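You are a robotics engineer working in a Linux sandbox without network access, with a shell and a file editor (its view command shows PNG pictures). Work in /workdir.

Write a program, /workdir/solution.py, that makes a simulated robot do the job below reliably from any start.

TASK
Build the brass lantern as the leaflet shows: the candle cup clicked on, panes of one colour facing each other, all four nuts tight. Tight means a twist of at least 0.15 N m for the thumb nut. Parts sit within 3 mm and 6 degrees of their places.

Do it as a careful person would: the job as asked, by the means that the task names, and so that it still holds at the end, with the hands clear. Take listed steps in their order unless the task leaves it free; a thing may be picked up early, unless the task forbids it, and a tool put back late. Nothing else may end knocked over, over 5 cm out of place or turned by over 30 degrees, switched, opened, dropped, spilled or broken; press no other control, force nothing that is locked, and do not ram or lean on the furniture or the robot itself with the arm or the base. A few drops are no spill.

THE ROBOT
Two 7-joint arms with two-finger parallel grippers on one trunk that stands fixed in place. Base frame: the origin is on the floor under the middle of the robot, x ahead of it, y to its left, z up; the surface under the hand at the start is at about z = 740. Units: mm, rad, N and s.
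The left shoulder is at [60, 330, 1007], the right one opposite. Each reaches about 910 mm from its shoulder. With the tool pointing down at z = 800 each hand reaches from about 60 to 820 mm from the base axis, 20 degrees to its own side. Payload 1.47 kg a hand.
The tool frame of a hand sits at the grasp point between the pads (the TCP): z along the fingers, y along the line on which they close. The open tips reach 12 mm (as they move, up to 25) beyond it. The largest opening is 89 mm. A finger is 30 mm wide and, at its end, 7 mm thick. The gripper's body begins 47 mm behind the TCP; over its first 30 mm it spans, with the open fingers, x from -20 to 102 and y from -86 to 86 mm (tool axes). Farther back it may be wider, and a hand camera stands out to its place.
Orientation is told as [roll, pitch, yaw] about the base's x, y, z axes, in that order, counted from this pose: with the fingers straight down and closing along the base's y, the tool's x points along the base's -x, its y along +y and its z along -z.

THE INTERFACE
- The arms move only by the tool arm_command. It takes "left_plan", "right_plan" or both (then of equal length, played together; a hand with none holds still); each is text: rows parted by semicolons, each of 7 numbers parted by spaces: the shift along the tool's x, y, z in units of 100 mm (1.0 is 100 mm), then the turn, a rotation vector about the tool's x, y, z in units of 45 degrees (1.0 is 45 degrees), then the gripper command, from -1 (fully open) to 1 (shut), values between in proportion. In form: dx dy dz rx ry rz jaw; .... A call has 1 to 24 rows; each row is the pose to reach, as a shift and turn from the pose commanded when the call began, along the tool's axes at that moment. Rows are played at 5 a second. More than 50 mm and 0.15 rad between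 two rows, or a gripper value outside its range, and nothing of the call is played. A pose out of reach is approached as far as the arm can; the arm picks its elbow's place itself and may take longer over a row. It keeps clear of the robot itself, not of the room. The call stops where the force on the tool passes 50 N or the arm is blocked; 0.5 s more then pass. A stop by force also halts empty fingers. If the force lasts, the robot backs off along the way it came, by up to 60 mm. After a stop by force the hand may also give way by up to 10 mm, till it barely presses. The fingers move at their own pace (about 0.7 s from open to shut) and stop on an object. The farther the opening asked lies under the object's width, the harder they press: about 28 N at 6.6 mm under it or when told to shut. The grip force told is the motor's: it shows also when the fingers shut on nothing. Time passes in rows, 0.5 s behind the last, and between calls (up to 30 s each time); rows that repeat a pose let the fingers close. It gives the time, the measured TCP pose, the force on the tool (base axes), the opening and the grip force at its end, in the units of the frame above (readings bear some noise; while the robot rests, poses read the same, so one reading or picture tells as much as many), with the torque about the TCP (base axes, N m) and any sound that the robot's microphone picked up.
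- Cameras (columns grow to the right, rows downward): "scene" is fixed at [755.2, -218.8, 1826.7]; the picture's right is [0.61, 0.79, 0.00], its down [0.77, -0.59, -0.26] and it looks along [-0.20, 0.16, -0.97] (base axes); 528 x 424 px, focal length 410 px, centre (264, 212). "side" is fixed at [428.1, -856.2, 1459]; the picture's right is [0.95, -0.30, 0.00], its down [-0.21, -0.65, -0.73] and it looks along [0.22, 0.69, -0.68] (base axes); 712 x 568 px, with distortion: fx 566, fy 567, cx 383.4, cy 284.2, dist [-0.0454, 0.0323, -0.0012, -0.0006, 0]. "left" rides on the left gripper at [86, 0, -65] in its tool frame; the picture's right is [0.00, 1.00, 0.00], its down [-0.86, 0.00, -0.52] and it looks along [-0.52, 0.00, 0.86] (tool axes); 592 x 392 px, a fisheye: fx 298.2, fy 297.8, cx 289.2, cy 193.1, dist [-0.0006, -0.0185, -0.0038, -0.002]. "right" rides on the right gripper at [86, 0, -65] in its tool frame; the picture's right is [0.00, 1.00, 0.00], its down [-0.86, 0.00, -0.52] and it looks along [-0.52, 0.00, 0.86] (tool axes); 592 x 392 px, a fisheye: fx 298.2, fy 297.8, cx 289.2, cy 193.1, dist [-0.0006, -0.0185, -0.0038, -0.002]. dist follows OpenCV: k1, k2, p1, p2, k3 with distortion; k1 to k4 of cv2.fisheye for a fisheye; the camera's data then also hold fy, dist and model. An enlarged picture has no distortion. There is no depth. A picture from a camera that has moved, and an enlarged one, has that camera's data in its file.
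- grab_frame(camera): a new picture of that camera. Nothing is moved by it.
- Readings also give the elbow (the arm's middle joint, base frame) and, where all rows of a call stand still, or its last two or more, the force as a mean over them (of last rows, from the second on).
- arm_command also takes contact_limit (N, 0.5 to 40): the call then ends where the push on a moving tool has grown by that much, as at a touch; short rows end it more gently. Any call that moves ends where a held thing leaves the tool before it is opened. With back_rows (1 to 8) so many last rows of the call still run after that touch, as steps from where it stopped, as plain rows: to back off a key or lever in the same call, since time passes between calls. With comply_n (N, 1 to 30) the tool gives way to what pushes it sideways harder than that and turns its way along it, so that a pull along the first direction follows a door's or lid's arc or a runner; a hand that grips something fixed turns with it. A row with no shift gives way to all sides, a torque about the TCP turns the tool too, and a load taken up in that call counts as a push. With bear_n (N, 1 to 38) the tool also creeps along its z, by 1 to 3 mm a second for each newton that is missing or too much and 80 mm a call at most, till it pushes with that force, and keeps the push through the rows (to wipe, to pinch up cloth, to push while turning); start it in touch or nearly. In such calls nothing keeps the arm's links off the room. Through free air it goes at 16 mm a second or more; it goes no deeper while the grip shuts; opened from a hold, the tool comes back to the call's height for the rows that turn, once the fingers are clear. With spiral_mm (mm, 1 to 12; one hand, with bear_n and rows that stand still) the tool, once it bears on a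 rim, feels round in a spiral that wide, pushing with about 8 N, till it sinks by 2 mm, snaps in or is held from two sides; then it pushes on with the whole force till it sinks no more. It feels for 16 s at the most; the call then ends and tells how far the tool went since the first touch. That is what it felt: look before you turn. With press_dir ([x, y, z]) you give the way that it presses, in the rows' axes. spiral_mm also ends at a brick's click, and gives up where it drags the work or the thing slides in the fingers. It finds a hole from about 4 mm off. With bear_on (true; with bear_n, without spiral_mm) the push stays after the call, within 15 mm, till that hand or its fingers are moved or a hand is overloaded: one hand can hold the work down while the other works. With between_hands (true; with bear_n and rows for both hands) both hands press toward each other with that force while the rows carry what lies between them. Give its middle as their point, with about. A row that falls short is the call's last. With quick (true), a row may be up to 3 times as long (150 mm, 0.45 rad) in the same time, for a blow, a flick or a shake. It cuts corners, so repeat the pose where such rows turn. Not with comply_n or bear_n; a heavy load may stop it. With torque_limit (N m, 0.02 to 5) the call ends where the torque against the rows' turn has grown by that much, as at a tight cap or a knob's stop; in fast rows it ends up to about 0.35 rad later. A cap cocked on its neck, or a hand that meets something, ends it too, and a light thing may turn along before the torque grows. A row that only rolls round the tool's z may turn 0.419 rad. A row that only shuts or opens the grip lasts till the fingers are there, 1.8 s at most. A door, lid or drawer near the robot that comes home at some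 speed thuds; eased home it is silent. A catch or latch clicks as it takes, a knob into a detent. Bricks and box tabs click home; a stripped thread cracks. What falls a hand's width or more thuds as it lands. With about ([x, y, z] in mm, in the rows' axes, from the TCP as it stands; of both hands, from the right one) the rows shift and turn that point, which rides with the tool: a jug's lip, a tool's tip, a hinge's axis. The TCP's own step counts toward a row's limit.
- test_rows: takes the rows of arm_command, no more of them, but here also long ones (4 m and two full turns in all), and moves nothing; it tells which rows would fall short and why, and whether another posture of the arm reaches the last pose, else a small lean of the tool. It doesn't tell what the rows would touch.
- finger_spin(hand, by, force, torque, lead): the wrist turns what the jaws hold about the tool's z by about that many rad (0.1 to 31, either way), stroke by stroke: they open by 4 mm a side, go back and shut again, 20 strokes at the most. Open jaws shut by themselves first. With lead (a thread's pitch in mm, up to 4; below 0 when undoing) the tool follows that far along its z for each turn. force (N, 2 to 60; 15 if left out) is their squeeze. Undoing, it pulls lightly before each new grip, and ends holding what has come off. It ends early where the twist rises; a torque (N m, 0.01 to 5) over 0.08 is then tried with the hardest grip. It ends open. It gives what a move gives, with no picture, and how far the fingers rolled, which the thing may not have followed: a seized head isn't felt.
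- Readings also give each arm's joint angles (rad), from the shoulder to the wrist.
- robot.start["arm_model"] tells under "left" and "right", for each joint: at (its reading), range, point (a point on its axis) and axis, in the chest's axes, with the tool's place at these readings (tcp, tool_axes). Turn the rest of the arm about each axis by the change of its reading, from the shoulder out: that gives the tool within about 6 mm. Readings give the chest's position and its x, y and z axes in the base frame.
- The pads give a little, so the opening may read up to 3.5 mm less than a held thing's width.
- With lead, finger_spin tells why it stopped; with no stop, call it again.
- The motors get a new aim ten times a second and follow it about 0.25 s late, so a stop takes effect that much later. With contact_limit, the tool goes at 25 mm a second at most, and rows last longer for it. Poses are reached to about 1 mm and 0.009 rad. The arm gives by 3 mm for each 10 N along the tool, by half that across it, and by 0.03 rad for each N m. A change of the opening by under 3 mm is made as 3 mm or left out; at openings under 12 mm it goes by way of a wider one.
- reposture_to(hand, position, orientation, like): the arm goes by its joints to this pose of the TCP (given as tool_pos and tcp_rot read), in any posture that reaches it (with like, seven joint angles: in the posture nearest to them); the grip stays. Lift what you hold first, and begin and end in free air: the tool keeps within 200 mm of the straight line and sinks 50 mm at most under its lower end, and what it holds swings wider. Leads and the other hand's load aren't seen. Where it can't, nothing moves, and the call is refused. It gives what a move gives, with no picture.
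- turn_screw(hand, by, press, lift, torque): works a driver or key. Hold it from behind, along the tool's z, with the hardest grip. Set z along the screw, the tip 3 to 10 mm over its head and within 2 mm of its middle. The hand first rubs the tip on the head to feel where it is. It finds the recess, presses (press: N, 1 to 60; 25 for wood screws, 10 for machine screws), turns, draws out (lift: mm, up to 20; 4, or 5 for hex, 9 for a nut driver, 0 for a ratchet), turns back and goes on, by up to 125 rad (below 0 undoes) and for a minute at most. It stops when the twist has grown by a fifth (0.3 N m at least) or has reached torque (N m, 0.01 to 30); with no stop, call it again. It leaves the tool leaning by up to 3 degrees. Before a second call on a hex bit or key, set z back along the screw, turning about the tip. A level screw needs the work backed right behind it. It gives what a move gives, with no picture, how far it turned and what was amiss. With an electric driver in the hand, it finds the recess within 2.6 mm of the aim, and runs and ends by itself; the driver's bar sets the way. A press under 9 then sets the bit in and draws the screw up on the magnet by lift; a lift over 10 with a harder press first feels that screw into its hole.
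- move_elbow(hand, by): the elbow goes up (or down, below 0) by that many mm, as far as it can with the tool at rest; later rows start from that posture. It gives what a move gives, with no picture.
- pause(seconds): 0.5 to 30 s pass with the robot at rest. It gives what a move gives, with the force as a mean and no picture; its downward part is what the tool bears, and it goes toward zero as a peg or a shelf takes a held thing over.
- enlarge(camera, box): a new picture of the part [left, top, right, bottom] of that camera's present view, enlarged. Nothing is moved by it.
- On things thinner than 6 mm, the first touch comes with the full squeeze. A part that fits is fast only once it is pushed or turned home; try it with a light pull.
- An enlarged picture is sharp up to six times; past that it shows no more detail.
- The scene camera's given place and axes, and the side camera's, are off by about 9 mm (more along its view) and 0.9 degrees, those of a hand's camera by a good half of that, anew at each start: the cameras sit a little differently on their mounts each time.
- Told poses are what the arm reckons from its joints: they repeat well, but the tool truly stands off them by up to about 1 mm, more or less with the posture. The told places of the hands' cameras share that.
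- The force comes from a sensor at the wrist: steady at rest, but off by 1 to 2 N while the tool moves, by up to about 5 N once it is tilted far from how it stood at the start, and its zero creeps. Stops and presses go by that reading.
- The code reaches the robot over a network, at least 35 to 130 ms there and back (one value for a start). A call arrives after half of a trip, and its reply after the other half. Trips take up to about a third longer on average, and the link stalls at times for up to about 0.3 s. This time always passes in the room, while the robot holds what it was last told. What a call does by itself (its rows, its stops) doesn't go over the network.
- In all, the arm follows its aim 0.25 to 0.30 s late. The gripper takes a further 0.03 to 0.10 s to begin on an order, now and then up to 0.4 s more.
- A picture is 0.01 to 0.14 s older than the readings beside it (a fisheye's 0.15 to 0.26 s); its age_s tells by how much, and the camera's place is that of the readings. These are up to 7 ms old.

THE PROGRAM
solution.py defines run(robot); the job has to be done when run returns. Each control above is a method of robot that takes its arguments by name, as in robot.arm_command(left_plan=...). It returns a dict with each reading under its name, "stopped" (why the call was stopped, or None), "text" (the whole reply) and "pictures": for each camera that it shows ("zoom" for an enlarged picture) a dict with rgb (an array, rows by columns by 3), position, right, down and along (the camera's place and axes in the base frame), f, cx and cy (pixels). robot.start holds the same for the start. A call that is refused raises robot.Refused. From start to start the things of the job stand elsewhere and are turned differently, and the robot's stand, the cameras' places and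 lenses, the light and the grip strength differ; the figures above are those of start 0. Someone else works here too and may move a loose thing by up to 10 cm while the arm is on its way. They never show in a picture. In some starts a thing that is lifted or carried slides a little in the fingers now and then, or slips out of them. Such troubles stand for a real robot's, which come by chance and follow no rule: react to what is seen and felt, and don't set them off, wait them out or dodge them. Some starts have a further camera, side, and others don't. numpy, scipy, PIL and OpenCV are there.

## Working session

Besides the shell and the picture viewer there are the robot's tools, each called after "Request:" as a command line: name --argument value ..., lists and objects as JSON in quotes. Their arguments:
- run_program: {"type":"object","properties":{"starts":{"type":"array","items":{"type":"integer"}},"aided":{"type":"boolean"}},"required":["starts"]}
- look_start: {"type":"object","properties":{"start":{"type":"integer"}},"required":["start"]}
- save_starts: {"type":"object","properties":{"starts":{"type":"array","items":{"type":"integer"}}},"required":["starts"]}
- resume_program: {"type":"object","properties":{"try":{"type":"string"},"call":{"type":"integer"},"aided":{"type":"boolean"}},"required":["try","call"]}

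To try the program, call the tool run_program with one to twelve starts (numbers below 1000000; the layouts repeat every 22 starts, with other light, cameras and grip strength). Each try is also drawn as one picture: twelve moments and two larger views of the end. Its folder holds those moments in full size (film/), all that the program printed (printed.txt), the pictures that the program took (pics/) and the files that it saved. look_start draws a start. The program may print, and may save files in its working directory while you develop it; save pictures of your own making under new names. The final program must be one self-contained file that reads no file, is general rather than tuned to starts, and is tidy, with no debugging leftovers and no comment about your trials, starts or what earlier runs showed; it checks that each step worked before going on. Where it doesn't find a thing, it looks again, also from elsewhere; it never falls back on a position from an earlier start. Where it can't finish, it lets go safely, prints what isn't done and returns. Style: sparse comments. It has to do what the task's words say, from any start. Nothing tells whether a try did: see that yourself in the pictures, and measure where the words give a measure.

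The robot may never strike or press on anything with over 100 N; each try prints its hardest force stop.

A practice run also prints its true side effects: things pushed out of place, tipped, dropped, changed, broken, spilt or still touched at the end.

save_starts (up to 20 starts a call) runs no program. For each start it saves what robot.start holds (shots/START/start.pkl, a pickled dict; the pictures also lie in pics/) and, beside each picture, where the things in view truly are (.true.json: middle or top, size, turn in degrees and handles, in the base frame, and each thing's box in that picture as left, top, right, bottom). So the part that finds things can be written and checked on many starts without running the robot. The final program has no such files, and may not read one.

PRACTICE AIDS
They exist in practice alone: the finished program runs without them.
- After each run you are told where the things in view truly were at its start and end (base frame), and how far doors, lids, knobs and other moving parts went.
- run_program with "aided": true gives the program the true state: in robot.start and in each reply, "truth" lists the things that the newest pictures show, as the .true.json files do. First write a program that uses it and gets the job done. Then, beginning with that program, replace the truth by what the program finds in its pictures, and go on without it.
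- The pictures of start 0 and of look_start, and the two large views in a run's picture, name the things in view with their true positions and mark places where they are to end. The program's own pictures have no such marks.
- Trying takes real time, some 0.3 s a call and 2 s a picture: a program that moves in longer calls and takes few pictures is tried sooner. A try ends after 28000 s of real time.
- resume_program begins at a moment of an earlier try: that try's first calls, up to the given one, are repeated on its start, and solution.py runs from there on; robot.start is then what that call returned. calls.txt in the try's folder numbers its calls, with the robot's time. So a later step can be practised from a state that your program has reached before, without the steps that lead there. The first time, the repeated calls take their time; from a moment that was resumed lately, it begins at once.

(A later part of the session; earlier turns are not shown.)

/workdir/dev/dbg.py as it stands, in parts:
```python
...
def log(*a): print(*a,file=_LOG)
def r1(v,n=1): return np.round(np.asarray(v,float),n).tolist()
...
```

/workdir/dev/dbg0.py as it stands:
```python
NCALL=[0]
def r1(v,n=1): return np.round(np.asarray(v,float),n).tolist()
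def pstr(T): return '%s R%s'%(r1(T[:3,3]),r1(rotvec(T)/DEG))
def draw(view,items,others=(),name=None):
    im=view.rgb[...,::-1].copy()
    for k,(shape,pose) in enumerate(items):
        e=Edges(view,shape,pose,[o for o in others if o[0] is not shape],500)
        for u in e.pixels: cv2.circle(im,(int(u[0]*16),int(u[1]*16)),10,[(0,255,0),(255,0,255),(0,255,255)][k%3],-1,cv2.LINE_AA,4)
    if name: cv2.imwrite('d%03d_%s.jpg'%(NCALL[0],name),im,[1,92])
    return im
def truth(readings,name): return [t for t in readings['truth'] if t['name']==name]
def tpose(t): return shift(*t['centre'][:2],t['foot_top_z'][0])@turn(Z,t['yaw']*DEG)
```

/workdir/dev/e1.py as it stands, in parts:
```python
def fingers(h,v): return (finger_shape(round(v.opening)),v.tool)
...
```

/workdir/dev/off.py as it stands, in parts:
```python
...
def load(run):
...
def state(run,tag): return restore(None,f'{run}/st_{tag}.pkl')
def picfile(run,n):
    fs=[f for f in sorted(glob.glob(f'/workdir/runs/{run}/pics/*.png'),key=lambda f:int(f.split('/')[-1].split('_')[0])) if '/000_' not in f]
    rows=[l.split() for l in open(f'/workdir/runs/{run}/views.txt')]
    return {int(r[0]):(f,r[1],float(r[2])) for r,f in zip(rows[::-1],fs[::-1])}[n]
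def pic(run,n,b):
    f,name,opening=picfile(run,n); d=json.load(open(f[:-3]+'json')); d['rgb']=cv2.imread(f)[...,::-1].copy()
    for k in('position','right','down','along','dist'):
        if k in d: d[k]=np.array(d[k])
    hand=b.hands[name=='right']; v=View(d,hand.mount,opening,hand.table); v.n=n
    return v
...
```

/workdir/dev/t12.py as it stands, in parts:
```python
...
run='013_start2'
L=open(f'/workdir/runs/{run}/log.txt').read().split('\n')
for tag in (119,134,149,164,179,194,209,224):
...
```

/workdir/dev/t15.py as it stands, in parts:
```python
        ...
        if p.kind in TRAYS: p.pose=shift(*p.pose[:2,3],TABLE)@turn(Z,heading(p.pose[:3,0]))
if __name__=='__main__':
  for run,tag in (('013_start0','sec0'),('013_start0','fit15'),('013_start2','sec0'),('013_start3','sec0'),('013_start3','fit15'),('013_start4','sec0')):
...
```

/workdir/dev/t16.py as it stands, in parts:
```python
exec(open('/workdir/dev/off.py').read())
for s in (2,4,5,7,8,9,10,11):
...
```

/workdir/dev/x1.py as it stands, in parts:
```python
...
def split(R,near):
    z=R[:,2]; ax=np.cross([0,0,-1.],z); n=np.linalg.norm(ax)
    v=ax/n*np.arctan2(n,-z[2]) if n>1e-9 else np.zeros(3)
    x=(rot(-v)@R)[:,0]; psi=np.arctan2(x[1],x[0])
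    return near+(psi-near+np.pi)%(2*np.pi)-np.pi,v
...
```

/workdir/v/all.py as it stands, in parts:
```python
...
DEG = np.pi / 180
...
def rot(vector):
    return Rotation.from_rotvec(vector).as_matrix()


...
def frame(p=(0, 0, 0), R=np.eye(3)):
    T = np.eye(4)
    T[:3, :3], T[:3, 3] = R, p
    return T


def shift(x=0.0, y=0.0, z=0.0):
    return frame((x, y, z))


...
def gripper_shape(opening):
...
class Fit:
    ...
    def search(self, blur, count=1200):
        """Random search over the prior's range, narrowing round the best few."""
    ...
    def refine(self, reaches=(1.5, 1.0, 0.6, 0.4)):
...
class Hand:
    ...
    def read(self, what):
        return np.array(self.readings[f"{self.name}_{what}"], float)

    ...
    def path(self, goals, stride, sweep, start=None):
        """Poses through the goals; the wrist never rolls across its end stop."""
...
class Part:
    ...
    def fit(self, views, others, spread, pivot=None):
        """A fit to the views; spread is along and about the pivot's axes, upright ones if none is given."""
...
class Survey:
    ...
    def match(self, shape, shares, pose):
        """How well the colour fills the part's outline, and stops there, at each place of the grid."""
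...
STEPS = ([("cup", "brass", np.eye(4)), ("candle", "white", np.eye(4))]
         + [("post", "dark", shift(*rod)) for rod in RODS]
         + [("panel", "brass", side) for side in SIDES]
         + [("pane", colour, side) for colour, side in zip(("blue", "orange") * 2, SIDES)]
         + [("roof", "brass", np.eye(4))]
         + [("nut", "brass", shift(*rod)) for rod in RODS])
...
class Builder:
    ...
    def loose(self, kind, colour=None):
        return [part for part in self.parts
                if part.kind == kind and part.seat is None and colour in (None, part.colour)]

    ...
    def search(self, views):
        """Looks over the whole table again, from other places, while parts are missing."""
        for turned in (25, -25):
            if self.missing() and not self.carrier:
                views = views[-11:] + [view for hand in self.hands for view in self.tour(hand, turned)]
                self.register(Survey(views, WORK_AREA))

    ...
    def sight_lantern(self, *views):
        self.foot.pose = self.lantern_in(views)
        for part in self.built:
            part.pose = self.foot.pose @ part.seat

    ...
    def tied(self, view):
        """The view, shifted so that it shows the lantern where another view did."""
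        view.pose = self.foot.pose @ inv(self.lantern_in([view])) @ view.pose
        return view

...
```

```bash
cd /workdir; cat runs/015_start7/log.txt | sed 's/ op20.[0-9]\/[0-9.]* q\[[^]]*\]//' | cut -c1-420
```

```text
time: 166.7
left_tool_pos: [457.2, 277.7, 1039.0]
left_tcp_rot: [0.527, 0.291, -2.798]
left_force: [-0.1, -0.4, -0.1]
left_torque: [0.01, -0.01, 0.04]
left_opening: 88.8
left_gripper_force: 0.0
left_joint angles: [1.0, -0.953, -0.871, 2.536, -0.511, 0.817, 0.724]
left_elbow: [-25.0, 536.2, 1204.0]
right_tool_pos: [566.1, -5.5, 848.5]
right_tcp_rot: [-0.009, 0.072, -2.651]
right_force: [-0.7, 0.3, 0.3]
right_torque: [-0.16, -0.03, 0.01]
right_opening: 20.8
right_gripper_force: 28.4
right_joint angles: [0.386, 0.522, 0.215, 1.716, -0.136, 0.848, 0.164]
right_elbow: [232.0, -248.0, 1236.1]
right joints allow a turn about the tool's z of: [3.491, -3.665]
chest position: [-0.0, 0.1, 1007.0]
chest axes: [[1.0, 0.0, 0.0001], [0.0, 1.0, 0.0], [-0.0001, 0.0, 1.0]]
stopped in row 6 (right hand): the force on the tool changed by as much as was asked; the commanded pose now lies on the row's line, as far along as the tool got
  #80 168s/110 r arm_c n3  -> [565.7, -5.8, 873.0] F[-0.1, 0.5, -0.4] T[-0.07, -0.01, -0.01]  e[-0.4, -0.3, -0.4][0.05, 0.03, 0.0]
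--- holds
  #81 169s/110 r arm_c n3  -> [565.6, -5.7, 872.9] F[-0.2, 0.5, -0.3] T[-0.08, -0.02, 0.0]  e[-0.5, -0.2, -0.5][0.05, 0.03, 0.12]
  #82 170s/111 r arm_c n3  -> [565.6, -5.7, 872.9] F[-0.1, 0.5, -0.3] T[-0.09, -0.02, -0.01]  e[-0.5, -0.2, -0.5][0.05, 0.03, 0.12]
  #83 171s/112 r arm_c n3  -> [565.6, -5.7, 872.9] F[-0.2, 0.4, -0.3] T[-0.07, -0.02, 0.0]  e[-0.5, -0.2, -0.5][0.05, 0.03, 0.12]
--- down/up
  #84 173s/113 r arm_c n3  -> [565.4, -5.7, 912.9] F[-0.1, 0.4, -0.4] T[-0.06, -0.02, 0.0]  e[-0.7, -0.2, -0.5][0.05, 0.03, 0.12]
  #85 174s/114 r arm_c n2  -> [565.8, -5.4, 903.0] F[-0.3, 0.5, -0.3] T[-0.08, -0.03, 0.0]  e[-0.3, 0.1, -0.4][0.05, 0.03, 0.12]
  #86 174s/115 r arm_c n2  -> [565.3, -5.6, 893.3] F[-0.1, 0.5, -0.3] T[-0.08, 0.0, 0.0]  e[-0.8, -0.1, -0.1][0.05, 0.03, 0.12]
  #87 176s/116 r arm_c n2  -> [565.8, -5.5, 886.1] F[-0.2, 0.4, -0.3] T[-0.07, -0.03, 0.0]  e[-0.3, 0.0, -0.3][0.05, 0.03, 0.12]
  #88 176s/117 r arm_c n2  -> [565.8, -5.7, 882.9] F[-0.3, 0.5, -0.3] T[-0.09, -0.04, 0.01]  e[-0.3, -0.2, -0.5][0.05, 0.03, 0.12]
  #89 177s/118 r arm_c n2  -> [565.9, -5.4, 880.1] F[-0.5, 0.3, -0.1] T[-0.07, -0.06, 0.0]  e[-0.2, 0.1, -0.3][0.05, 0.03, 0.12]
  #90 178s/118 r arm_c n2  -> [566.0, -5.4, 876.6] F[-0.1, 0.4, -0.2] T[-0.07, -0.01, -0.01]  e[-0.1, 0.1, -0.8][0.05, 0.03, 0.12]
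  #91 179s/119 r arm_c n2  -> [566.0, -5.3, 875.2] F[-0.3, 0.4, -0.2] T[-0.08, -0.04, 0.0]  e[-0.1, 0.2, -0.2][0.05, 0.03, 0.0]
  #92 180s/120 r arm_c n2  -> [565.8, -5.5, 872.9] F[-0.3, 0.4, -0.4] T[-0.06, -0.04, -0.01]  e[-0.3, 0.0, -0.5][0.05, 0.03, 0.12]
  #93 181s/121 r arm_c n2  -> [565.7, -5.5, 867.9] F[-0.1, 0.5, -0.4] T[-0.07, -0.02, -0.01]  e[-0.4, 0.0, -0.5][0.05, 0.03, 0.12]
  #94 182s/122 r arm_c n2  -> [565.8, -5.4, 862.7] F[-0.2, 0.2, -0.4] T[-0.04, -0.02, 0.01]  e[-0.3, 0.1, -0.7][0.05, 0.03, 0.0]
  #95 183s/124 r arm_c n2  -> [565.8, -5.0, 873.5] F[0.0, 0.0, -0.5] T[-0.01, 0.01, 0.01]  e[-0.3, 0.5, 0.1][0.05, 0.03, 0.12]
  #96 184s/125 r arm_c n2  -> [565.2, -5.3, 882.7] F[-0.3, 0.5, -0.5] T[-0.09, -0.05, 0.01]  e[-0.9, 0.2, -0.7][0.05, 0.03, 0.12]
  #97 185s/126 r arm_c n2  -> [565.9, -5.2, 873.2] F[-0.1, 0.3, -0.4] T[-0.05, 0.0, 0.02]  e[-0.2, 0.3, -0.2][0.05, 0.03, 0.12]
  #98 186s/127 r arm_c n2  -> [565.5, -5.4, 862.9] F[-0.5, 0.4, -0.4] T[-0.07, -0.05, 0.0]  e[-0.6, 0.1, -0.5][0.05, 0.03, 0.0]
--- side
  #99 187s/128 r arm_c n2  -> [565.6, -5.5, 863.0] F[-0.6, 0.5, -0.4] T[-0.09, -0.08, -0.01]  e[-1.0, 0.0, -0.4][0.05, 0.03, 0.0]
  #100 188s/129 r arm_c n2  -> [566.4, -5.7, 863.1] F[-0.5, 0.4, -0.6] T[-0.05, -0.08, 0.01]  e[-0.7, -0.2, -0.3][0.05, 0.03, 0.0]
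  #101 189s/130 r arm_c n2  -> [567.1, -5.1, 862.7] F[-0.4, 0.5, -0.4] T[-0.08, -0.05, 0.01]  e[-0.5, 0.4, -0.7][0.05, 0.03, 0.12]
  #102 190s/132 r arm_c n2  -> [567.1, -5.1, 862.8] F[-0.5, 0.4, -0.3] T[-0.07, -0.06, 0.01]  e[-1.0, 0.4, -0.6][0.05, 0.03, 0.0]
  #103 191s/133 r arm_c n2  -> [567.1, -5.1, 862.7] F[-0.4, 0.5, -0.3] T[-0.08, -0.05, 0.0]  e[-0.5, 0.4, -0.7][0.05, 0.03, 0.12]
  #104 192s/133 r arm_c n2  -> [567.1, -5.1, 862.7] F[-0.4, 0.6, -0.4] T[-0.09, -0.05, 0.0]  e[0.0, 0.4, -0.7][0.05, 0.03, 0.12]
  #105 193s/135 r arm_c n2  -> [565.6, -5.2, 862.8] F[-0.2, 0.3, -0.3] T[-0.06, -0.02, 0.0]  e[-0.5, 0.3, -0.6][0.05, 0.03, 0.12]
  #106 194s/136 r arm_c n2  -> [564.1, -5.5, 862.8] F[-0.3, 0.3, -0.4] T[-0.04, -0.05, -0.01]  e[-1.0, 0.0, -0.6][0.05, 0.03, 0.12]
  #107 195s/137 r arm_c n2  -> [565.8, -5.2, 862.6] F[-0.3, 0.5, -0.5] T[-0.08, -0.05, -0.01]  e[-0.3, 0.3, -0.8][0.05, 0.03, 0.0]
  #108 196s/138 r arm_c n2  -> [565.8, -5.2, 862.7] F[-0.3, 0.4, -0.5] T[-0.07, -0.05, -0.01]  e[-0.3, -0.2, -0.7][0.05, 0.03, 0.0]
  #109 197s/139 r arm_c n2  -> [565.8, -5.2, 862.7] F[-0.3, 0.4, -0.5] T[-0.06, -0.04, 0.0]  e[-0.3, -0.7, -0.7][0.05, 0.03, 0.12]
  #110 198s/140 r arm_c n2  -> [565.5, -3.6, 862.8] F[-0.3, 0.4, -0.5] T[-0.08, -0.03, 0.0]  e[-0.6, 0.4, -0.6][0.05, 0.03, 0.12]
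  #111 199s/141 r arm_c n2  -> [565.4, -3.7, 862.8] F[-0.4, 0.4, -0.5] T[-0.07, -0.04, 0.0]  e[-0.7, -0.2, -0.6][0.05, 0.03, 0.0]
  #112 200s/142 r arm_c n2  -> [565.5, -3.7, 862.8] F[-0.3, 0.4, -0.4] T[-0.07, -0.04, 0.0]  e[-0.6, 0.8, -0.6][0.05, 0.03, 0.0]
  #113 201s/143 r arm_c n2  -> [565.8, -5.0, 862.6] F[-0.2, 0.4, -0.7] T[-0.06, -0.03, 0.0]  e[-0.3, 0.5, -0.8][0.05, 0.03, 0.0]
  #114 202s/144 r arm_c n2  -> [565.8, -6.7, 862.7] F[-0.4, 0.5, -0.6] T[-0.08, -0.05, 0.0]  e[-0.3, -0.2, -0.7][0.05, 0.03, 0.0]
  #115 203s/146 r arm_c n2  -> [565.8, -5.2, 863.4] F[-0.1, 0.5, -0.5] T[-0.08, -0.02, 0.0]  e[-0.3, 0.3, 0.0][0.05, 0.03, 0.12]
--- long still
  #116 205s/149 r arm_c n10  -> [565.1, -5.4, 912.7] F[0.0, 0.3, -0.6] T[-0.05, -0.01, 0.0]  e[-1.0, 0.1, -0.7][0.05, 0.03, 0.12]
  #117 208s/151 r arm_c n10  -> [565.0, -5.9, 872.9] F[-0.2, 0.3, -0.4] T[-0.05, -0.03, 0.01]  e[-1.1, -0.4, -0.5][0.05, 0.03, 0.12]
  #118 210s/154 r arm_c n9  -> [564.8, -5.8, 862.8] F[0.0, 0.4, -0.5] T[-0.07, 0.0, 0.0]  e[-1.3, -0.3, -0.6][0.05, 0.03, 0.12]
  #119 213s/156 r arm_c n9  -> [565.2, -5.8, 892.9] F[-0.1, 0.1, -0.5] T[-0.01, -0.01, 0.0]  e[-0.9, -0.3, -0.5][0.05, 0.03, 0.12]
  #120 215s/158 r arm_c n9  -> [565.4, -5.4, 886.1] F[-0.3, 0.3, -0.3] T[-0.06, -0.04, 0.01]  e[-0.7, 0.1, -0.3][0.05, 0.03, 0.12]
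--- spiral (0, 0)
  #121 216s/159 r arm_c n3  -> [564.3, -7.1, 857.8] F[-0.1, 0.3, -0.5] T[-0.05, -0.02, 0.0]  e[-0.3, -0.1, -0.6][0.05, 0.03, 0.0]
  #122 235s/186 r arm_c n2 {'press_dir': [-0.07193780812034238, 0.008976560890990276, 0.9973687247539954], 'bear_n': 10, 'spiral_mm': 4} -> [563.7, -13.7, 835.0] F[2.8, 10.7, 4.6] T[0.38, -0.15, 0.03] ['the right tool went since the first touch: [-1.8, -7.1, -0.3]']
['the right tool went since the first touch: [-1.8, -7.1, -0.3]', 'chest position: [0.1, 0.3, 1007.0]', 'chest axes: [[1.0, 0.0, 0.0], [0.0, 1.0, -0.0002], [0.0, 0.0002, 1.0]]'] [-5.6, 5.7, 23.0] R[0.9, 1.6, -2.5]
  #123 237s/189 r arm_c n7  -> [564.5, -22.4, 855.4] F[0.1, 0.5, -0.6] T[-0.08, 0.01, 0.01]  e[0.8, -8.7, -6.0][-1.38, 0.78, -0.47]
--- spiral (2, 1)
  #124 238s/190 r arm_c n3  -> [566.6, -5.4, 857.8] F[-0.5, 0.3, -0.5] T[-0.05, -0.07, 0.01]  e[0.0, 0.6, -0.6][-0.15, 0.05, 0.39]
  #125 256s/219 r arm_c n2 {'press_dir': [-0.0719378081203424, 0.008976560890990295, 0.9973687247539955], 'bear_n': 10, 'spiral_mm': 4} -> [567.5, -5.5, 849.8] F[-1.9, -2.3, 8.6] T[-0.19, -0.02, -0.02] ['the right tool went since the first touch: [0.7, -0.3, -0.1]']
['the right tool went since the first touch: [0.7, -0.3, -0.1]', 'chest position: [-0.1, 0.1, 1007.0]', 'chest axes: [[1.0, 0.0, 0.0002], [0.0, 1.0, 0.0001], [-0.0002, -0.0001, 1.0]]'] [2.6, 0.1, 8.8] R[-0.2, 0.3, 0.7]
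  #126 257s/221 r arm_c n4  -> [565.5, -5.3, 854.8] F[-0.2, 0.1, -0.8] T[-0.02, -0.04, 0.0]  e[-2.0, 0.2, -6.6][-0.04, 0.69, 1.05]
--- spiral (-2, 2)
  #127 259s/223 r arm_c n3  -> [562.7, -4.4, 858.5] F[-0.3, 0.2, -0.6] T[-0.03, -0.04, 0.01]  e[0.1, 0.6, 0.1][0.03, -0.31, -0.24]
  #128 276s/252 r arm_c n2 {'press_dir': [-0.07193780812034238, 0.008976560890990276, 0.9973687247539954], 'bear_n': 10, 'spiral_mm': 4} -> [563.7, -4.2, 849.8] F[-0.7, -0.1, 7.4] T[-0.09, -0.05, 0.0] ['the right tool went since the first touch: [0.6, -0.2, -0.1]']
['the right tool went since the first touch: [0.6, -0.2, -0.1]', 'chest position: [-0.0, 0.1, 1007.0]', 'chest axes: [[1.0, 0.0, 0.0002], [0.0, 1.0, 0.0], [-0.0002, 0.0, 1.0]]'] [-0.1, -2.8, 8.6] R[-0.3, 0.5, -0.1]
  #129 278s/254 r arm_c n4  -> [561.9, -5.4, 854.7] F[-0.2, 0.2, -0.9] T[-0.03, -0.03, 0.0]  e[-1.8, -1.2, -6.7][-0.24, 0.45, -0.0]
--- spiral (0, -3)
  #130 279s/256 r arm_c n3  -> [563.0, -11.3, 852.5] F[-0.1, 0.2, -0.7] T[-0.04, -0.01, 0.01]  e[-1.6, -1.3, -5.9][0.04, 0.28, -0.39]
  #131 296s/284 r arm_c n2 {'press_dir': [-0.0719378081203424, 0.008976560890990285, 0.9973687247539957], 'bear_n': 10, 'spiral_mm': 4} -> [564.0, -11.0, 849.6] F[0.5, -0.9, 7.0] T[-0.09, -0.23, -0.02] ['the right tool went since the first touch: [0.6, -0.3, -0.2]']
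['the right tool went since the first touch: [0.6, -0.3, -0.2]', 'chest position: [-0.0, 0.1, 1007.0]', 'chest axes: [[1.0, 0.0, 0.0001], [0.0, 1.0, 0.0], [-0.0001, 0.0, 1.0]]'] [-3.0, 3.3, 8.6] R[0.2, 0.2, -0.2]
  #132 298s/286 r arm_c n4  -> [561.6, -10.4, 855.1] F[-0.2, 0.2, -0.6] T[-0.03, -0.04, 0.01]  e[-2.4, 0.6, -6.3][-0.39, 0.37, -0.41]
--- comply (0, 0)
  #133 299s/288 r arm_c n3  -> [562.3, -7.2, 852.4] F[-0.6, 0.2, -0.3] T[-0.03, -0.09, 0.0]  e[-2.3, -0.2, -6.0][-0.16, 0.3, -0.23]
  #134 302s/292 r arm_c n12 {'press_dir': [-0.07193780812034238, 0.008976560890990276, 0.9973687247539954], 'bear_n': 6, 'comply_n': 1} -> [563.5, -6.4, 849.7] F[0.5, 0.5, 5.2] T[-0.02, -0.13, 0.02] 
["right joints allow a turn about the tool's z of: [3.491, -3.665]", 'chest position: [-0.0, 0.1, 1007.0]', 'chest axes: [[1.0, 0.0, 0.0001], [0.0, 1.0, 0.0], [-0.0001, 0.0, 1.0]]'] [-1.3, -1.0, 8.6] R[0.1, -0.2, 0.3]
  #135 303s/294 r arm_c n4  -> [561.8, -7.7, 856.6] F[-0.2, 0.4, -0.6] T[-0.07, -0.04, 0.0]  e[-1.7, -1.3, -4.8][-0.22, 0.53, 0.06]
--- comply (2, 1)
  #136 304s/295 r arm_c n3  -> [565.4, -7.1, 853.1] F[-0.1, 0.4, -0.4] T[-0.05, -0.02, 0.01]  e[-1.2, -1.1, -5.3][-0.6, 0.4, -0.25]
  #137 308s/300 r arm_c n12 {'press_dir': [-0.0719378081203424, 0.008976560890990295, 0.9973687247539955], 'bear_n': 6, 'comply_n': 1} -> [565.6, -6.8, 849.7] F[-0.9, 0.3, 5.2] T[-0.1, -0.07, 0.01] 
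["right joints allow a turn about the tool's z of: [3.491, -3.665]", 'chest position: [-0.0, 0.1, 1007.0]', 'chest axes: [[1.0, 0.0, 0.0001], [0.0, 1.0, 0.0], [-0.0001, 0.0, 1.0]]'] [0.3, 0.4, 8.7] R[-0.4, -0.3, 0.2]
  #138 309s/302 r arm_c n4  -> [564.5, -6.5, 856.9] F[-0.3, 0.6, -0.6] T[-0.08, -0.05, 0.01]  e[-1.1, 0.3, -4.5][-0.13, 0.25, -0.0]
--- comply (-2, 2)
  #139 310s/303 r arm_c n3  -> [561.7, -5.4, 854.3] F[-0.3, 0.1, -0.6] T[-0.02, -0.05, 0.0]  e[-0.9, -0.4, -4.1][-0.21, 0.15, 0.28]
  #140 313s/306 r arm_c n12 {'press_dir': [-0.07193780812034238, 0.008976560890990276, 0.9973687247539954], 'bear_n': 6, 'comply_n': 1} -> [562.1, -5.0, 849.6] F[0.5, 0.2, 5.7] T[-0.07, -0.06, 0.02] 
["right joints allow a turn about the tool's z of: [3.491, -3.665]", 'chest position: [-0.0, 0.1, 1007.0]', 'chest axes: [[1.0, 0.0, 0.0001], [0.0, 1.0, 0.0], [-0.0001, 0.0, 1.0]]'] [-1.9, -2.9, 8.7] R[-0.1, 0.3, -0.2]
  #141 314s/308 r arm_c n4  -> [561.0, -6.0, 855.8] F[-0.4, 0.2, -0.7] T[-0.04, -0.07, 0.0]  e[-1.1, -1.0, -5.6][-0.45, 0.35, 0.1]
--- comply (0, -3)
  #142 316s/309 r arm_c n3  -> [563.4, -10.7, 853.4] F[-0.2, 0.4, -0.5] T[-0.06, -0.03, 0.01]  e[-1.2, -0.7, -5.0][-0.43, 0.81, 0.29]
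  #143 318s/314 r arm_c n12 {'press_dir': [-0.0719378081203424, 0.008976560890990285, 0.9973687247539957], 'bear_n': 6, 'comply_n': 1} -> [563.7, -10.6, 849.7] F[-0.7, 0.3, 6.2] T[0.04, -0.05, -0.01] 
["right joints allow a turn about the tool's z of: [3.491, -3.665]", 'chest position: [-0.0, 0.1, 1007.0]', 'chest axes: [[1.0, 0.0, 0.0001], [0.0, 1.0, 0.0], [-0.0001, 0.0, 1.0]]'] [-3.1, 2.8, 8.5] R[0.0, -0.5, -0.3]
  #144 320s/315 r arm_c n4  -> [562.4, -12.1, 857.0] F[0.0, 0.3, -0.5] T[-0.06, 0.0, 0.01]  e[-1.3, -1.5, -4.4][-0.19, 0.35, -0.0]
```

```bash
cd /workdir; cat > dev/t17.py <<'E'
exec(open('/workdir/dev/off.py').read())
import re
def cases(run):
    L=open(f'/workdir/runs/{run}/log.txt').read().split('\n'); step=None; out=[]
    rows=[l.split() for l in open(f'/workdir/runs/{run}/views.txt')]; ns=[int(r[0]) for r in rows]; who={int(r[0]):r[1] for r in rows}
    for f in sorted(glob.glob(f'/workdir/runs/{run}/d*_load1.jpg')):
        n=int(os.path.basename(f)[1:4]); out.append((ns[ns.index(n)-1],n))
    tags={}
    for f in glob.glob(f'/workdir/runs/{run}/st_fit*.pkl'): tags[pickle.load(open(f,'rb'))['n']]=os.path.basename(f)[3:-4]
    takes=[];n=0
    for l in L:
        m=re.match(r'\s+#(\d+)',l)
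        if m: n=int(m[1])
        m=re.match(r"  take -> \('(\w+)', '(\[.*?\]) R(\[.*?\])'",l)
        if m: takes.append((n,frame(eval(m[2]),rot(np.array(eval(m[3]))*DEG))))
    for a,c in out:
        tag=tags[max(k for k in tags if k<a)]
        yield tag,a,c,who[a],[T for n,T in takes if n<a][-1]
if __name__=='__main__':
  for run in sys.argv[1:]:
    for tag,a,c,who,inh in cases(run):
        b=state(run,tag); kind=STEPS[int(tag[3:])][0]
        if kind=='roof': continue
        own,sec=pic(run,a,b),pic(run,c,b); hand=b.hands[who=='right']
        sec.fingers.append((gripper_shape(round(own.fingers and picfile(run,a)[2])),own.tool))
        part=b.loose(kind)[0]; part.pose=own.tool@inh
        b.sight_lantern(own); b.tied(sec); res=[]
        for views in ([own,sec],[own],[sec]):
            f=part.fit(views,b.built,(3,.15,3,.3,1.5,.4) if len(views)==2 or views[0] is own else (3,.15,1,.1,1,.1),own.tool@shift(z=12)).search(1.5).search(1.5).refine()
            tip=(inv(own.tool)@f.pose)[:3,3]-inh[:3,3]
            res.append('%s %.2f'%(r1(tip,2),f.score))
        print(run,tag,kind,a,who,*res,sep='  ')
E
python3 dev/t17.py 014_start7 014_start2 014_start10
```

```text
014_start7  fit0  cup  52  right  [-0.57, 0.07, 0.14] 0.74  [-0.65, 0.07, 0.2] 0.79  [-0.49, -0.0, 0.09] 0.64
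014_start7  fit1  candle  73  right  [0.95, 0.18, -0.15] 0.54  [1.45, 0.15, -0.69] 0.44  [0.78, 0.0, -0.22] 0.81
014_start7  fit1  candle  82  right  [-0.52, -0.08, 0.03] 0.55  [0.63, -0.14, -0.92] 0.33  [-0.57, -0.0, 0.14] 0.83
014_start7  fit1  candle  91  right  [-0.49, -0.05, 0.05] 0.56  [-0.02, -0.09, -0.63] 0.50  [-0.48, -0.0, 0.17] 0.81
014_start7  fit1  candle  100  right  [-0.54, 0.03, 0.07] 0.56  [0.97, -0.07, -1.61] 0.35  [-0.53, -0.0, 0.11] 0.72
014_start7  fit2  post  119  right  [0.93, 0.54, 0.77] 0.63  [0.8, 0.58, 0.96] 0.59  [1.28, 0.04, 0.21] 0.71
014_start7  fit3  post  135  right  [0.15, 0.44, -0.52] 0.60  [-0.37, 0.57, -0.17] 0.51  [0.31, 0.03, -0.4] 0.72
014_start7  fit4  post  151  right  [-0.68, 0.55, -1.18] 0.59  [-0.56, 0.55, -1.13] 0.53  [-0.24, 0.09, -1.35] 0.68
014_start7  fit5  post  167  right  [-0.19, 0.57, -0.79] 0.57  [-0.87, 0.6, -0.31] 0.49  [0.2, 0.06, -1.03] 0.65
014_start7  fit6  panel  186  left  [-1.29, 0.09, 0.24] 0.61  [-0.46, 0.1, 0.09] 0.67  [-1.24, -0.01, 0.32] 0.58
014_start7  fit6  panel  219  left  [-0.19, 0.04, 0.52] 0.59  [0.39, 0.17, 0.79] 0.65  [-0.14, 0.0, 0.53] 0.56
014_start7  fit6  panel  249  left  [-3.13, 0.11, -1.65] 0.62  [1.44, 0.13, -1.71] 0.63  [-2.79, -0.04, -1.14] 0.58
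014_start2  fit0  cup  43  right  [1.68, 0.01, -2.42] 0.55  [1.48, 0.04, -2.13] 0.57  [1.37, 0.03, -2.56] 0.56
014_start2  fit1  candle  64  right  [2.46, -0.62, 0.45] 0.51  [3.34, -0.55, -1.32] 0.40  [2.17, -0.03, 1.01] 0.85
014_start2  fit1  candle  73  right  [-5.89, 0.22, -1.02] 0.65  [-2.01, 0.02, -6.45] 0.25  [-3.62, 0.02, -1.01] 0.58
014_start2  fit2  post  92  right  [0.71, -0.32, -1.97] 0.57  [1.0, -0.36, -2.28] 0.52  [0.17, 0.06, -0.27] 0.58
014_start2  fit3  post  108  right  [1.81, -0.2, -0.48] 0.52  [1.74, -0.17, -0.34] 0.50  [1.77, 0.05, -1.26] 0.55
014_start2  fit4  post  124  right  [1.0, 0.41, -0.89] 0.54  [1.06, 0.37, -0.9] 0.48  [1.29, 0.22, -1.84] 0.61
014_start2  fit5  post  140  right  [2.83, -0.36, -1.8] 0.56  [2.63, -0.37, -1.42] 0.49  [2.9, 0.02, 0.16] 0.60
014_start2  fit6  panel  158  left  [1.67, -0.01, -0.08] 0.56  [1.71, -0.01, 0.48] 0.61  [1.5, 0.02, -0.08] 0.53
014_start2  fit7  panel  174  left  [0.7, -0.08, -0.51] 0.57  [1.03, -0.03, -0.44] 0.67  [0.68, -0.03, -0.55] 0.52
014_start2  fit8  panel  189  left  [1.43, 0.01, -0.72] 0.55  [1.38, -0.01, 0.16] 0.60  [1.24, 0.06, -0.63] 0.50
014_start2  fit9  panel  204  left  [0.88, -0.03, -0.97] 0.59  [1.15, 0.07, -1.01] 0.64  [0.81, -0.03, -0.96] 0.57
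014_start2  fit10  pane  220  left  [-1.22, 0.27, 0.12] 0.73  [1.57, -0.02, -0.42] 0.69  [-1.23, 0.16, 0.08] 0.76
014_start2  fit11  pane  237  left  [-0.8, -0.27, -0.22] 0.67  [1.65, -0.07, -1.44] 0.73  [-0.8, -0.17, -0.23] 0.62
014_start10  fit0  cup  43  right  [0.03, 0.12, -0.44] 0.68  [-0.04, 0.14, -0.31] 0.72  [-0.08, 0.01, -0.54] 0.64
014_start10  fit1  candle  64  right  [2.49, 0.1, -0.71] 0.54  [3.69, 0.06, -2.28] 0.39  [2.34, 0.01, -0.77] 0.56
014_start10  fit2  post  83  right  [0.47, 0.49, 0.66] 0.63  [0.46, 0.51, 0.64] 0.65  [-6.64, 0.02, -0.09] 0.55
014_start10  fit3  post  99  right  [-1.91, 0.44, -0.04] 0.62  [-2.13, 0.5, 0.45] 0.54  [-1.87, 0.04, -0.34] 0.69
014_start10  fit4  post  115  right  [1.18, 0.51, -0.38] 0.71  [1.25, 0.48, -0.42] 0.62  [1.35, 0.02, -0.69] 0.78
014_start10  fit5  post  131  right  [-0.57, 0.53, -0.5] 0.68  [-0.87, 0.54, -0.1] 0.57  [-0.35, 0.04, -0.89] 0.77
014_start10  fit6  panel  148  right  [-2.33, 0.08, 1.27] 0.59  [-1.34, 0.02, 0.36] 0.71  [-2.29, 0.01, 1.21] 0.54
014_start10  fit7  panel  165  left  [-2.32, 0.0, -0.62] 0.50  [-0.68, 0.1, 0.93] 0.57  [-2.34, -0.02, -0.63] 0.49
014_start10  fit8  panel  181  left  [-0.15, -0.05, -0.12] 0.60  [-0.47, 0.12, 2.39] 0.62  [-0.4, -0.0, -0.26] 0.59
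014_start10  fit9  panel  196  left  [1.56, 0.03, 0.92] 0.62  [1.74, 0.08, 1.6] 0.58  [1.51, -0.0, 0.89] 0.65
014_start10  fit10  pane  211  left  [1.25, -0.03, 0.01] 0.66  [0.84, 0.09, 1.69] 0.77  [1.12, -0.03, -0.05] 0.60
014_start10  fit11  pane  227  left  [-1.09, -0.12, 1.69] 0.69  [-0.85, 0.02, 2.9] 0.73  [-0.96, 0.05, 1.12] 0.69
014_start10  fit12  pane  243  left  [-0.22, -0.03, 0.62] 0.68  [-0.4, 0.11, 2.59] 0.72  [-0.45, 0.04, 0.34] 0.68
014_start10  fit13  pane  259  left  [0.98, 0.03, 2.06] 0.70  [1.41, 0.05, 2.63] 0.71  [0.97, -0.0, 2.03] 0.73
014_start10  fit15  nut  315  right  [0.14, 0.09, -0.81] 0.64  [0.29, 0.1, -1.0] 0.66  [-2.42, -0.02, -1.03] 0.00
014_start10  fit16  nut  349  right  [-0.24, 0.09, 1.06] 0.64  [0.24, 0.09, 0.69] 0.62  [-0.61, -0.01, 1.03] 0.19
014_start10  fit17  nut  389  right  [0.19, 0.09, 0.39] 0.70  [0.21, 0.1, 0.31] 0.75  [-2.02, -0.0, 0.17] 0.17
014_start10  fit18  nut  418  right  [0.17, 0.12, 0.29] 0.71  [0.31, 0.12, 0.04] 0.74  [0.45, -0.01, 0.38] 0.65
```

```bash
cd /workdir; cat > dev/t18.py <<'E'
import pickle,glob,numpy as np
for s in (2,4,7,8,9,10,11):
    R=[]
    for f in glob.glob(f'/workdir/runs/014_start{s}/st_fit*.pkl'):
        st=pickle.load(open(f,'rb')); r=st['readings']; R.append((st['n'],r['left_joint angles'],r['right_joint angles']))
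    R.sort(key=lambda r:r[0])
    for i,n in ((1,'L'),(2,'R')): print(s,n,' '.join('%.1f,%.1f,%.1f |'%tuple(r[i][:3]) for r in R))
E
python3 dev/t18.py; python3 - <<'E'
import pickle
for s in range(0,20,2):
    d=pickle.load(open(f'/workdir/shots/{s}/start.pkl','rb')); print(s,[round(v,1) for v in d['left_joint angles']],[round(v,1) for v in d['right_joint angles']],d['left_tool_pos'],d['right_tool_pos'])
E
```

```text
2 L 0.4,-0.7,-0.6 | 0.6,-0.9,-0.5 | 0.6,-0.9,-0.5 | 0.6,-0.9,-0.5 | 0.6,-0.9,-0.5 | 0.6,-0.9,-0.5 | 0.6,-0.9,-0.5 | 2.8,-0.6,-2.0 | 3.0,-0.9,-1.9 | 3.0,-1.2,-1.7 | 2.7,-1.0,-1.7 | 2.7,-1.1,-1.5 | 3.0,-1.0,-1.8 |
2 R 0.3,0.3,0.4 | 0.2,0.6,0.5 | 0.3,0.4,0.4 | 0.4,0.6,0.5 | 0.3,0.7,0.4 | 0.3,0.3,0.4 | 0.5,0.4,0.1 | 0.3,0.2,-0.5 | 0.3,0.2,-0.5 | 0.3,0.2,-0.5 | 0.3,0.2,-0.5 | 0.3,0.2,-0.5 | 0.3,0.2,-0.5 |
4 L -0.1,-0.6,-0.2 | 0.3,-0.6,-0.2 | 0.3,-0.6,-0.2 | 0.3,-0.6,-0.2 | 0.3,-0.6,-0.2 | 0.3,-0.6,-0.2 | 0.3,-0.6,-0.2 | 0.3,-0.6,-0.2 | 0.3,-0.6,-0.2 | 0.6,0.9,0.1 | 0.7,0.6,-0.1 | 0.6,0.4,0.1 | 0.7,0.6,0.0 | 0.1,-0.6,0.0 | 0.6,0.6,-0.0 | 0.5,-0.6,-0.3 | 0.5,-0.6,-0.3 |
4 R 0.4,0.1,0.2 | 0.4,0.4,0.1 | 0.4,0.4,0.1 | 0.4,0.5,0.2 | 0.3,0.6,0.2 | 0.3,0.2,0.2 | 0.2,0.3,0.2 | 0.4,0.3,0.2 | 0.5,0.2,-0.0 | 0.6,-0.0,-0.9 | 0.6,-0.0,-0.9 | 0.6,-0.0,-0.9 | 0.6,-0.0,-0.9 | 0.8,0.5,-0.5 | 0.5,-1.0,-0.6 | 1.1,0.3,-0.7 | 0.9,0.5,-0.4 |
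7 L 0.7,-0.9,-0.8 | 1.0,-1.0,-0.9 | 1.0,-1.0,-0.9 | 1.0,-1.0,-0.9 | 1.0,-1.0,-0.9 | 1.0,-0.9,-0.9 | 1.0,-0.9,-0.9 |
7 R 0.5,0.7,0.2 | 0.4,0.5,0.2 | 0.4,0.4,0.2 | 0.5,0.6,0.3 | 0.3,0.7,0.2 | 0.4,0.3,0.3 | 0.3,0.4,0.2 |
8 L -0.1,-0.6,-0.2 | 0.2,-0.6,-0.3 | 0.2,-0.6,-0.3 | 0.2,-0.6,-0.3 | 0.2,-0.6,-0.3 | 0.2,-0.6,-0.3 | 0.2,-0.6,-0.3 | 0.6,0.3,-0.1 | 0.5,0.5,0.1 | 0.7,0.7,-0.2 | 0.4,0.5,0.1 |
8 R 0.0,0.3,0.7 | 0.2,0.7,0.6 | 0.2,0.6,0.6 | 0.3,0.7,0.6 | 0.1,0.7,0.6 | 0.1,0.3,0.6 | 0.1,0.4,0.5 | -0.1,-0.1,-0.0 | -0.1,-0.1,-0.0 | -0.1,-0.1,-0.0 | -0.1,-0.1,-0.0 |
9 L 0.1,-0.6,-0.4 | 0.5,-0.7,-0.5 | 0.5,-0.7,-0.5 | 0.5,-0.7,-0.5 | 0.5,-0.7,-0.5 | 0.5,-0.7,-0.5 | 0.5,-0.7,-0.5 | 0.5,-0.6,-0.4 |
9 R 0.7,0.6,-0.1 | 0.6,0.5,-0.1 | 0.6,0.5,-0.1 | 0.5,0.6,-0.0 | 0.5,0.4,-0.1 | 0.7,0.6,-0.0 | 0.6,0.2,-0.0 | 0.8,0.7,-0.3 |
10 L 0.4,-0.7,-0.6 | 0.7,-0.8,-0.6 | 0.7,-0.8,-0.6 | 0.7,-0.8,-0.6 | 0.7,-0.8,-0.6 | 0.7,-0.8,-0.6 | 0.7,-0.8,-0.6 | 0.7,-0.8,-0.6 | 1.4,0.6,-0.9 | 1.2,0.9,-1.1 | 1.1,0.7,-0.8 | 1.5,0.7,-1.2 | 1.3,0.6,-0.9 | 1.2,0.9,-1.0 | 1.0,0.8,-0.8 | 1.0,-0.9,-0.9 | 1.3,-1.3,-1.0 | 1.3,-1.2,-1.0 | 1.3,-1.2,-1.0 |
10 R 0.7,0.2,-0.0 | 0.6,0.5,-0.0 | 0.6,0.5,-0.0 | 0.7,0.6,-0.0 | 0.5,0.6,-0.1 | 0.7,0.3,0.0 | 0.5,0.2,0.0 | 0.6,0.4,0.1 | 0.3,-1.1,-0.0 | 0.3,-1.1,-0.0 | 0.3,-1.1,-0.0 | 0.3,-1.1,-0.0 | 0.3,-1.1,-0.0 | 0.3,-1.1,-0.0 | 0.3,-1.1,-0.0 | 0.7,0.3,-0.2 | 0.7,0.7,-0.2 | 0.9,0.7,-0.7 | 1.1,0.3,-0.6 |
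11 L 0.7,-0.9,-0.8 | 1.0,-0.9,-0.9 | 1.0,-0.9,-0.9 | 1.0,-0.9,-0.9 | 1.0,-0.9,-0.9 | 1.0,-0.9,-0.9 | 1.0,-0.9,-0.9 | 1.0,-0.9,-0.9 | 3.0,-0.8,-2.0 |
11 R -0.0,0.2,0.8 | 0.1,0.6,0.7 | 0.0,0.5,0.7 | 0.2,0.7,0.6 | 0.1,0.7,0.6 | 0.1,0.4,0.7 | -0.1,0.3,0.6 | 0.2,0.5,0.6 | -0.1,-0.8,0.1 |
0 [0.4, -0.0, 0.1, 1.8, 0.0, 1.3, -2.7] [-1.5, 0.6, 1.8, 1.9, -0.6, 1.4, -2.7] [482.9, 112.2, 1044.0] [520.7, -321.8, 1027.3]
2 [1.4, -0.8, -0.8, 2.1, -0.5, 1.6, -2.4] [-0.4, 0.1, -0.3, 1.7, 0.0, 1.3, 2.4] [395.8, 239.8, 1072.1] [460.3, -655.9, 1027.1]
4 [0.8, -0.3, -0.1, 2.0, -0.0, 1.4, -2.5] [1.6, -0.8, -0.9, 2.0, -0.6, 1.6, -2.4] [379.7, 98.3, 1068.9] [434.2, -260.0, 1075.8]
6 [1.3, -0.4, -0.9, 2.1, -0.3, 1.3, -2.6] [0.9, -0.2, -0.4, 2.1, -0.1, 1.2, -2.6] [452.8, 223.0, 1031.1] [442.1, -135.5, 993.4]
8 [0.7, -0.2, -0.2, 2.1, -0.0, 1.2, -2.6] [-1.2, 0.5, 1.5, 1.8, -0.5, 1.3, -2.6] [440.1, 142.7, 998.9] [553.7, -268.3, 995.8]
10 [1.2, -0.4, -0.8, 2.1, -0.3, 1.4, -2.6] [1.7, -0.8, -1.2, 2.1, -0.7, 1.4, -2.3] [446.2, 244.3, 1051.9] [463.2, -242.0, 990.7]
12 [0.7, -0.2, -0.2, 2.1, -0.1, 1.3, -2.7] [1.0, -0.4, -0.4, 2.0, -0.1, 1.5, -2.4] [433.8, 160.6, 1032.9] [370.5, -126.7, 1095.3]
14 [0.7, -0.4, -0.3, 2.2, -0.1, 1.3, -2.7] [-0.9, -0.3, 0.1, 2.0, 0.0, 1.4, 2.4] [407.2, 219.5, 1038.6] [354.6, -601.2, 1070.5]
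16 [0.7, -0.3, -0.2, 2.0, -0.1, 1.4, -2.7] [1.0, -0.2, -0.4, 2.0, -0.1, 1.3, -2.6] [422.0, 188.5, 1078.1] [443.2, -133.9, 1032.5]
18 [0.7, -0.4, -0.3, 2.1, -0.1, 1.4, -2.7] [1.5, -0.4, -0.9, 2.0, -0.3, 1.4, -2.4] [410.5, 213.3, 1065.2] [434.1, -160.5, 1053.3]
```

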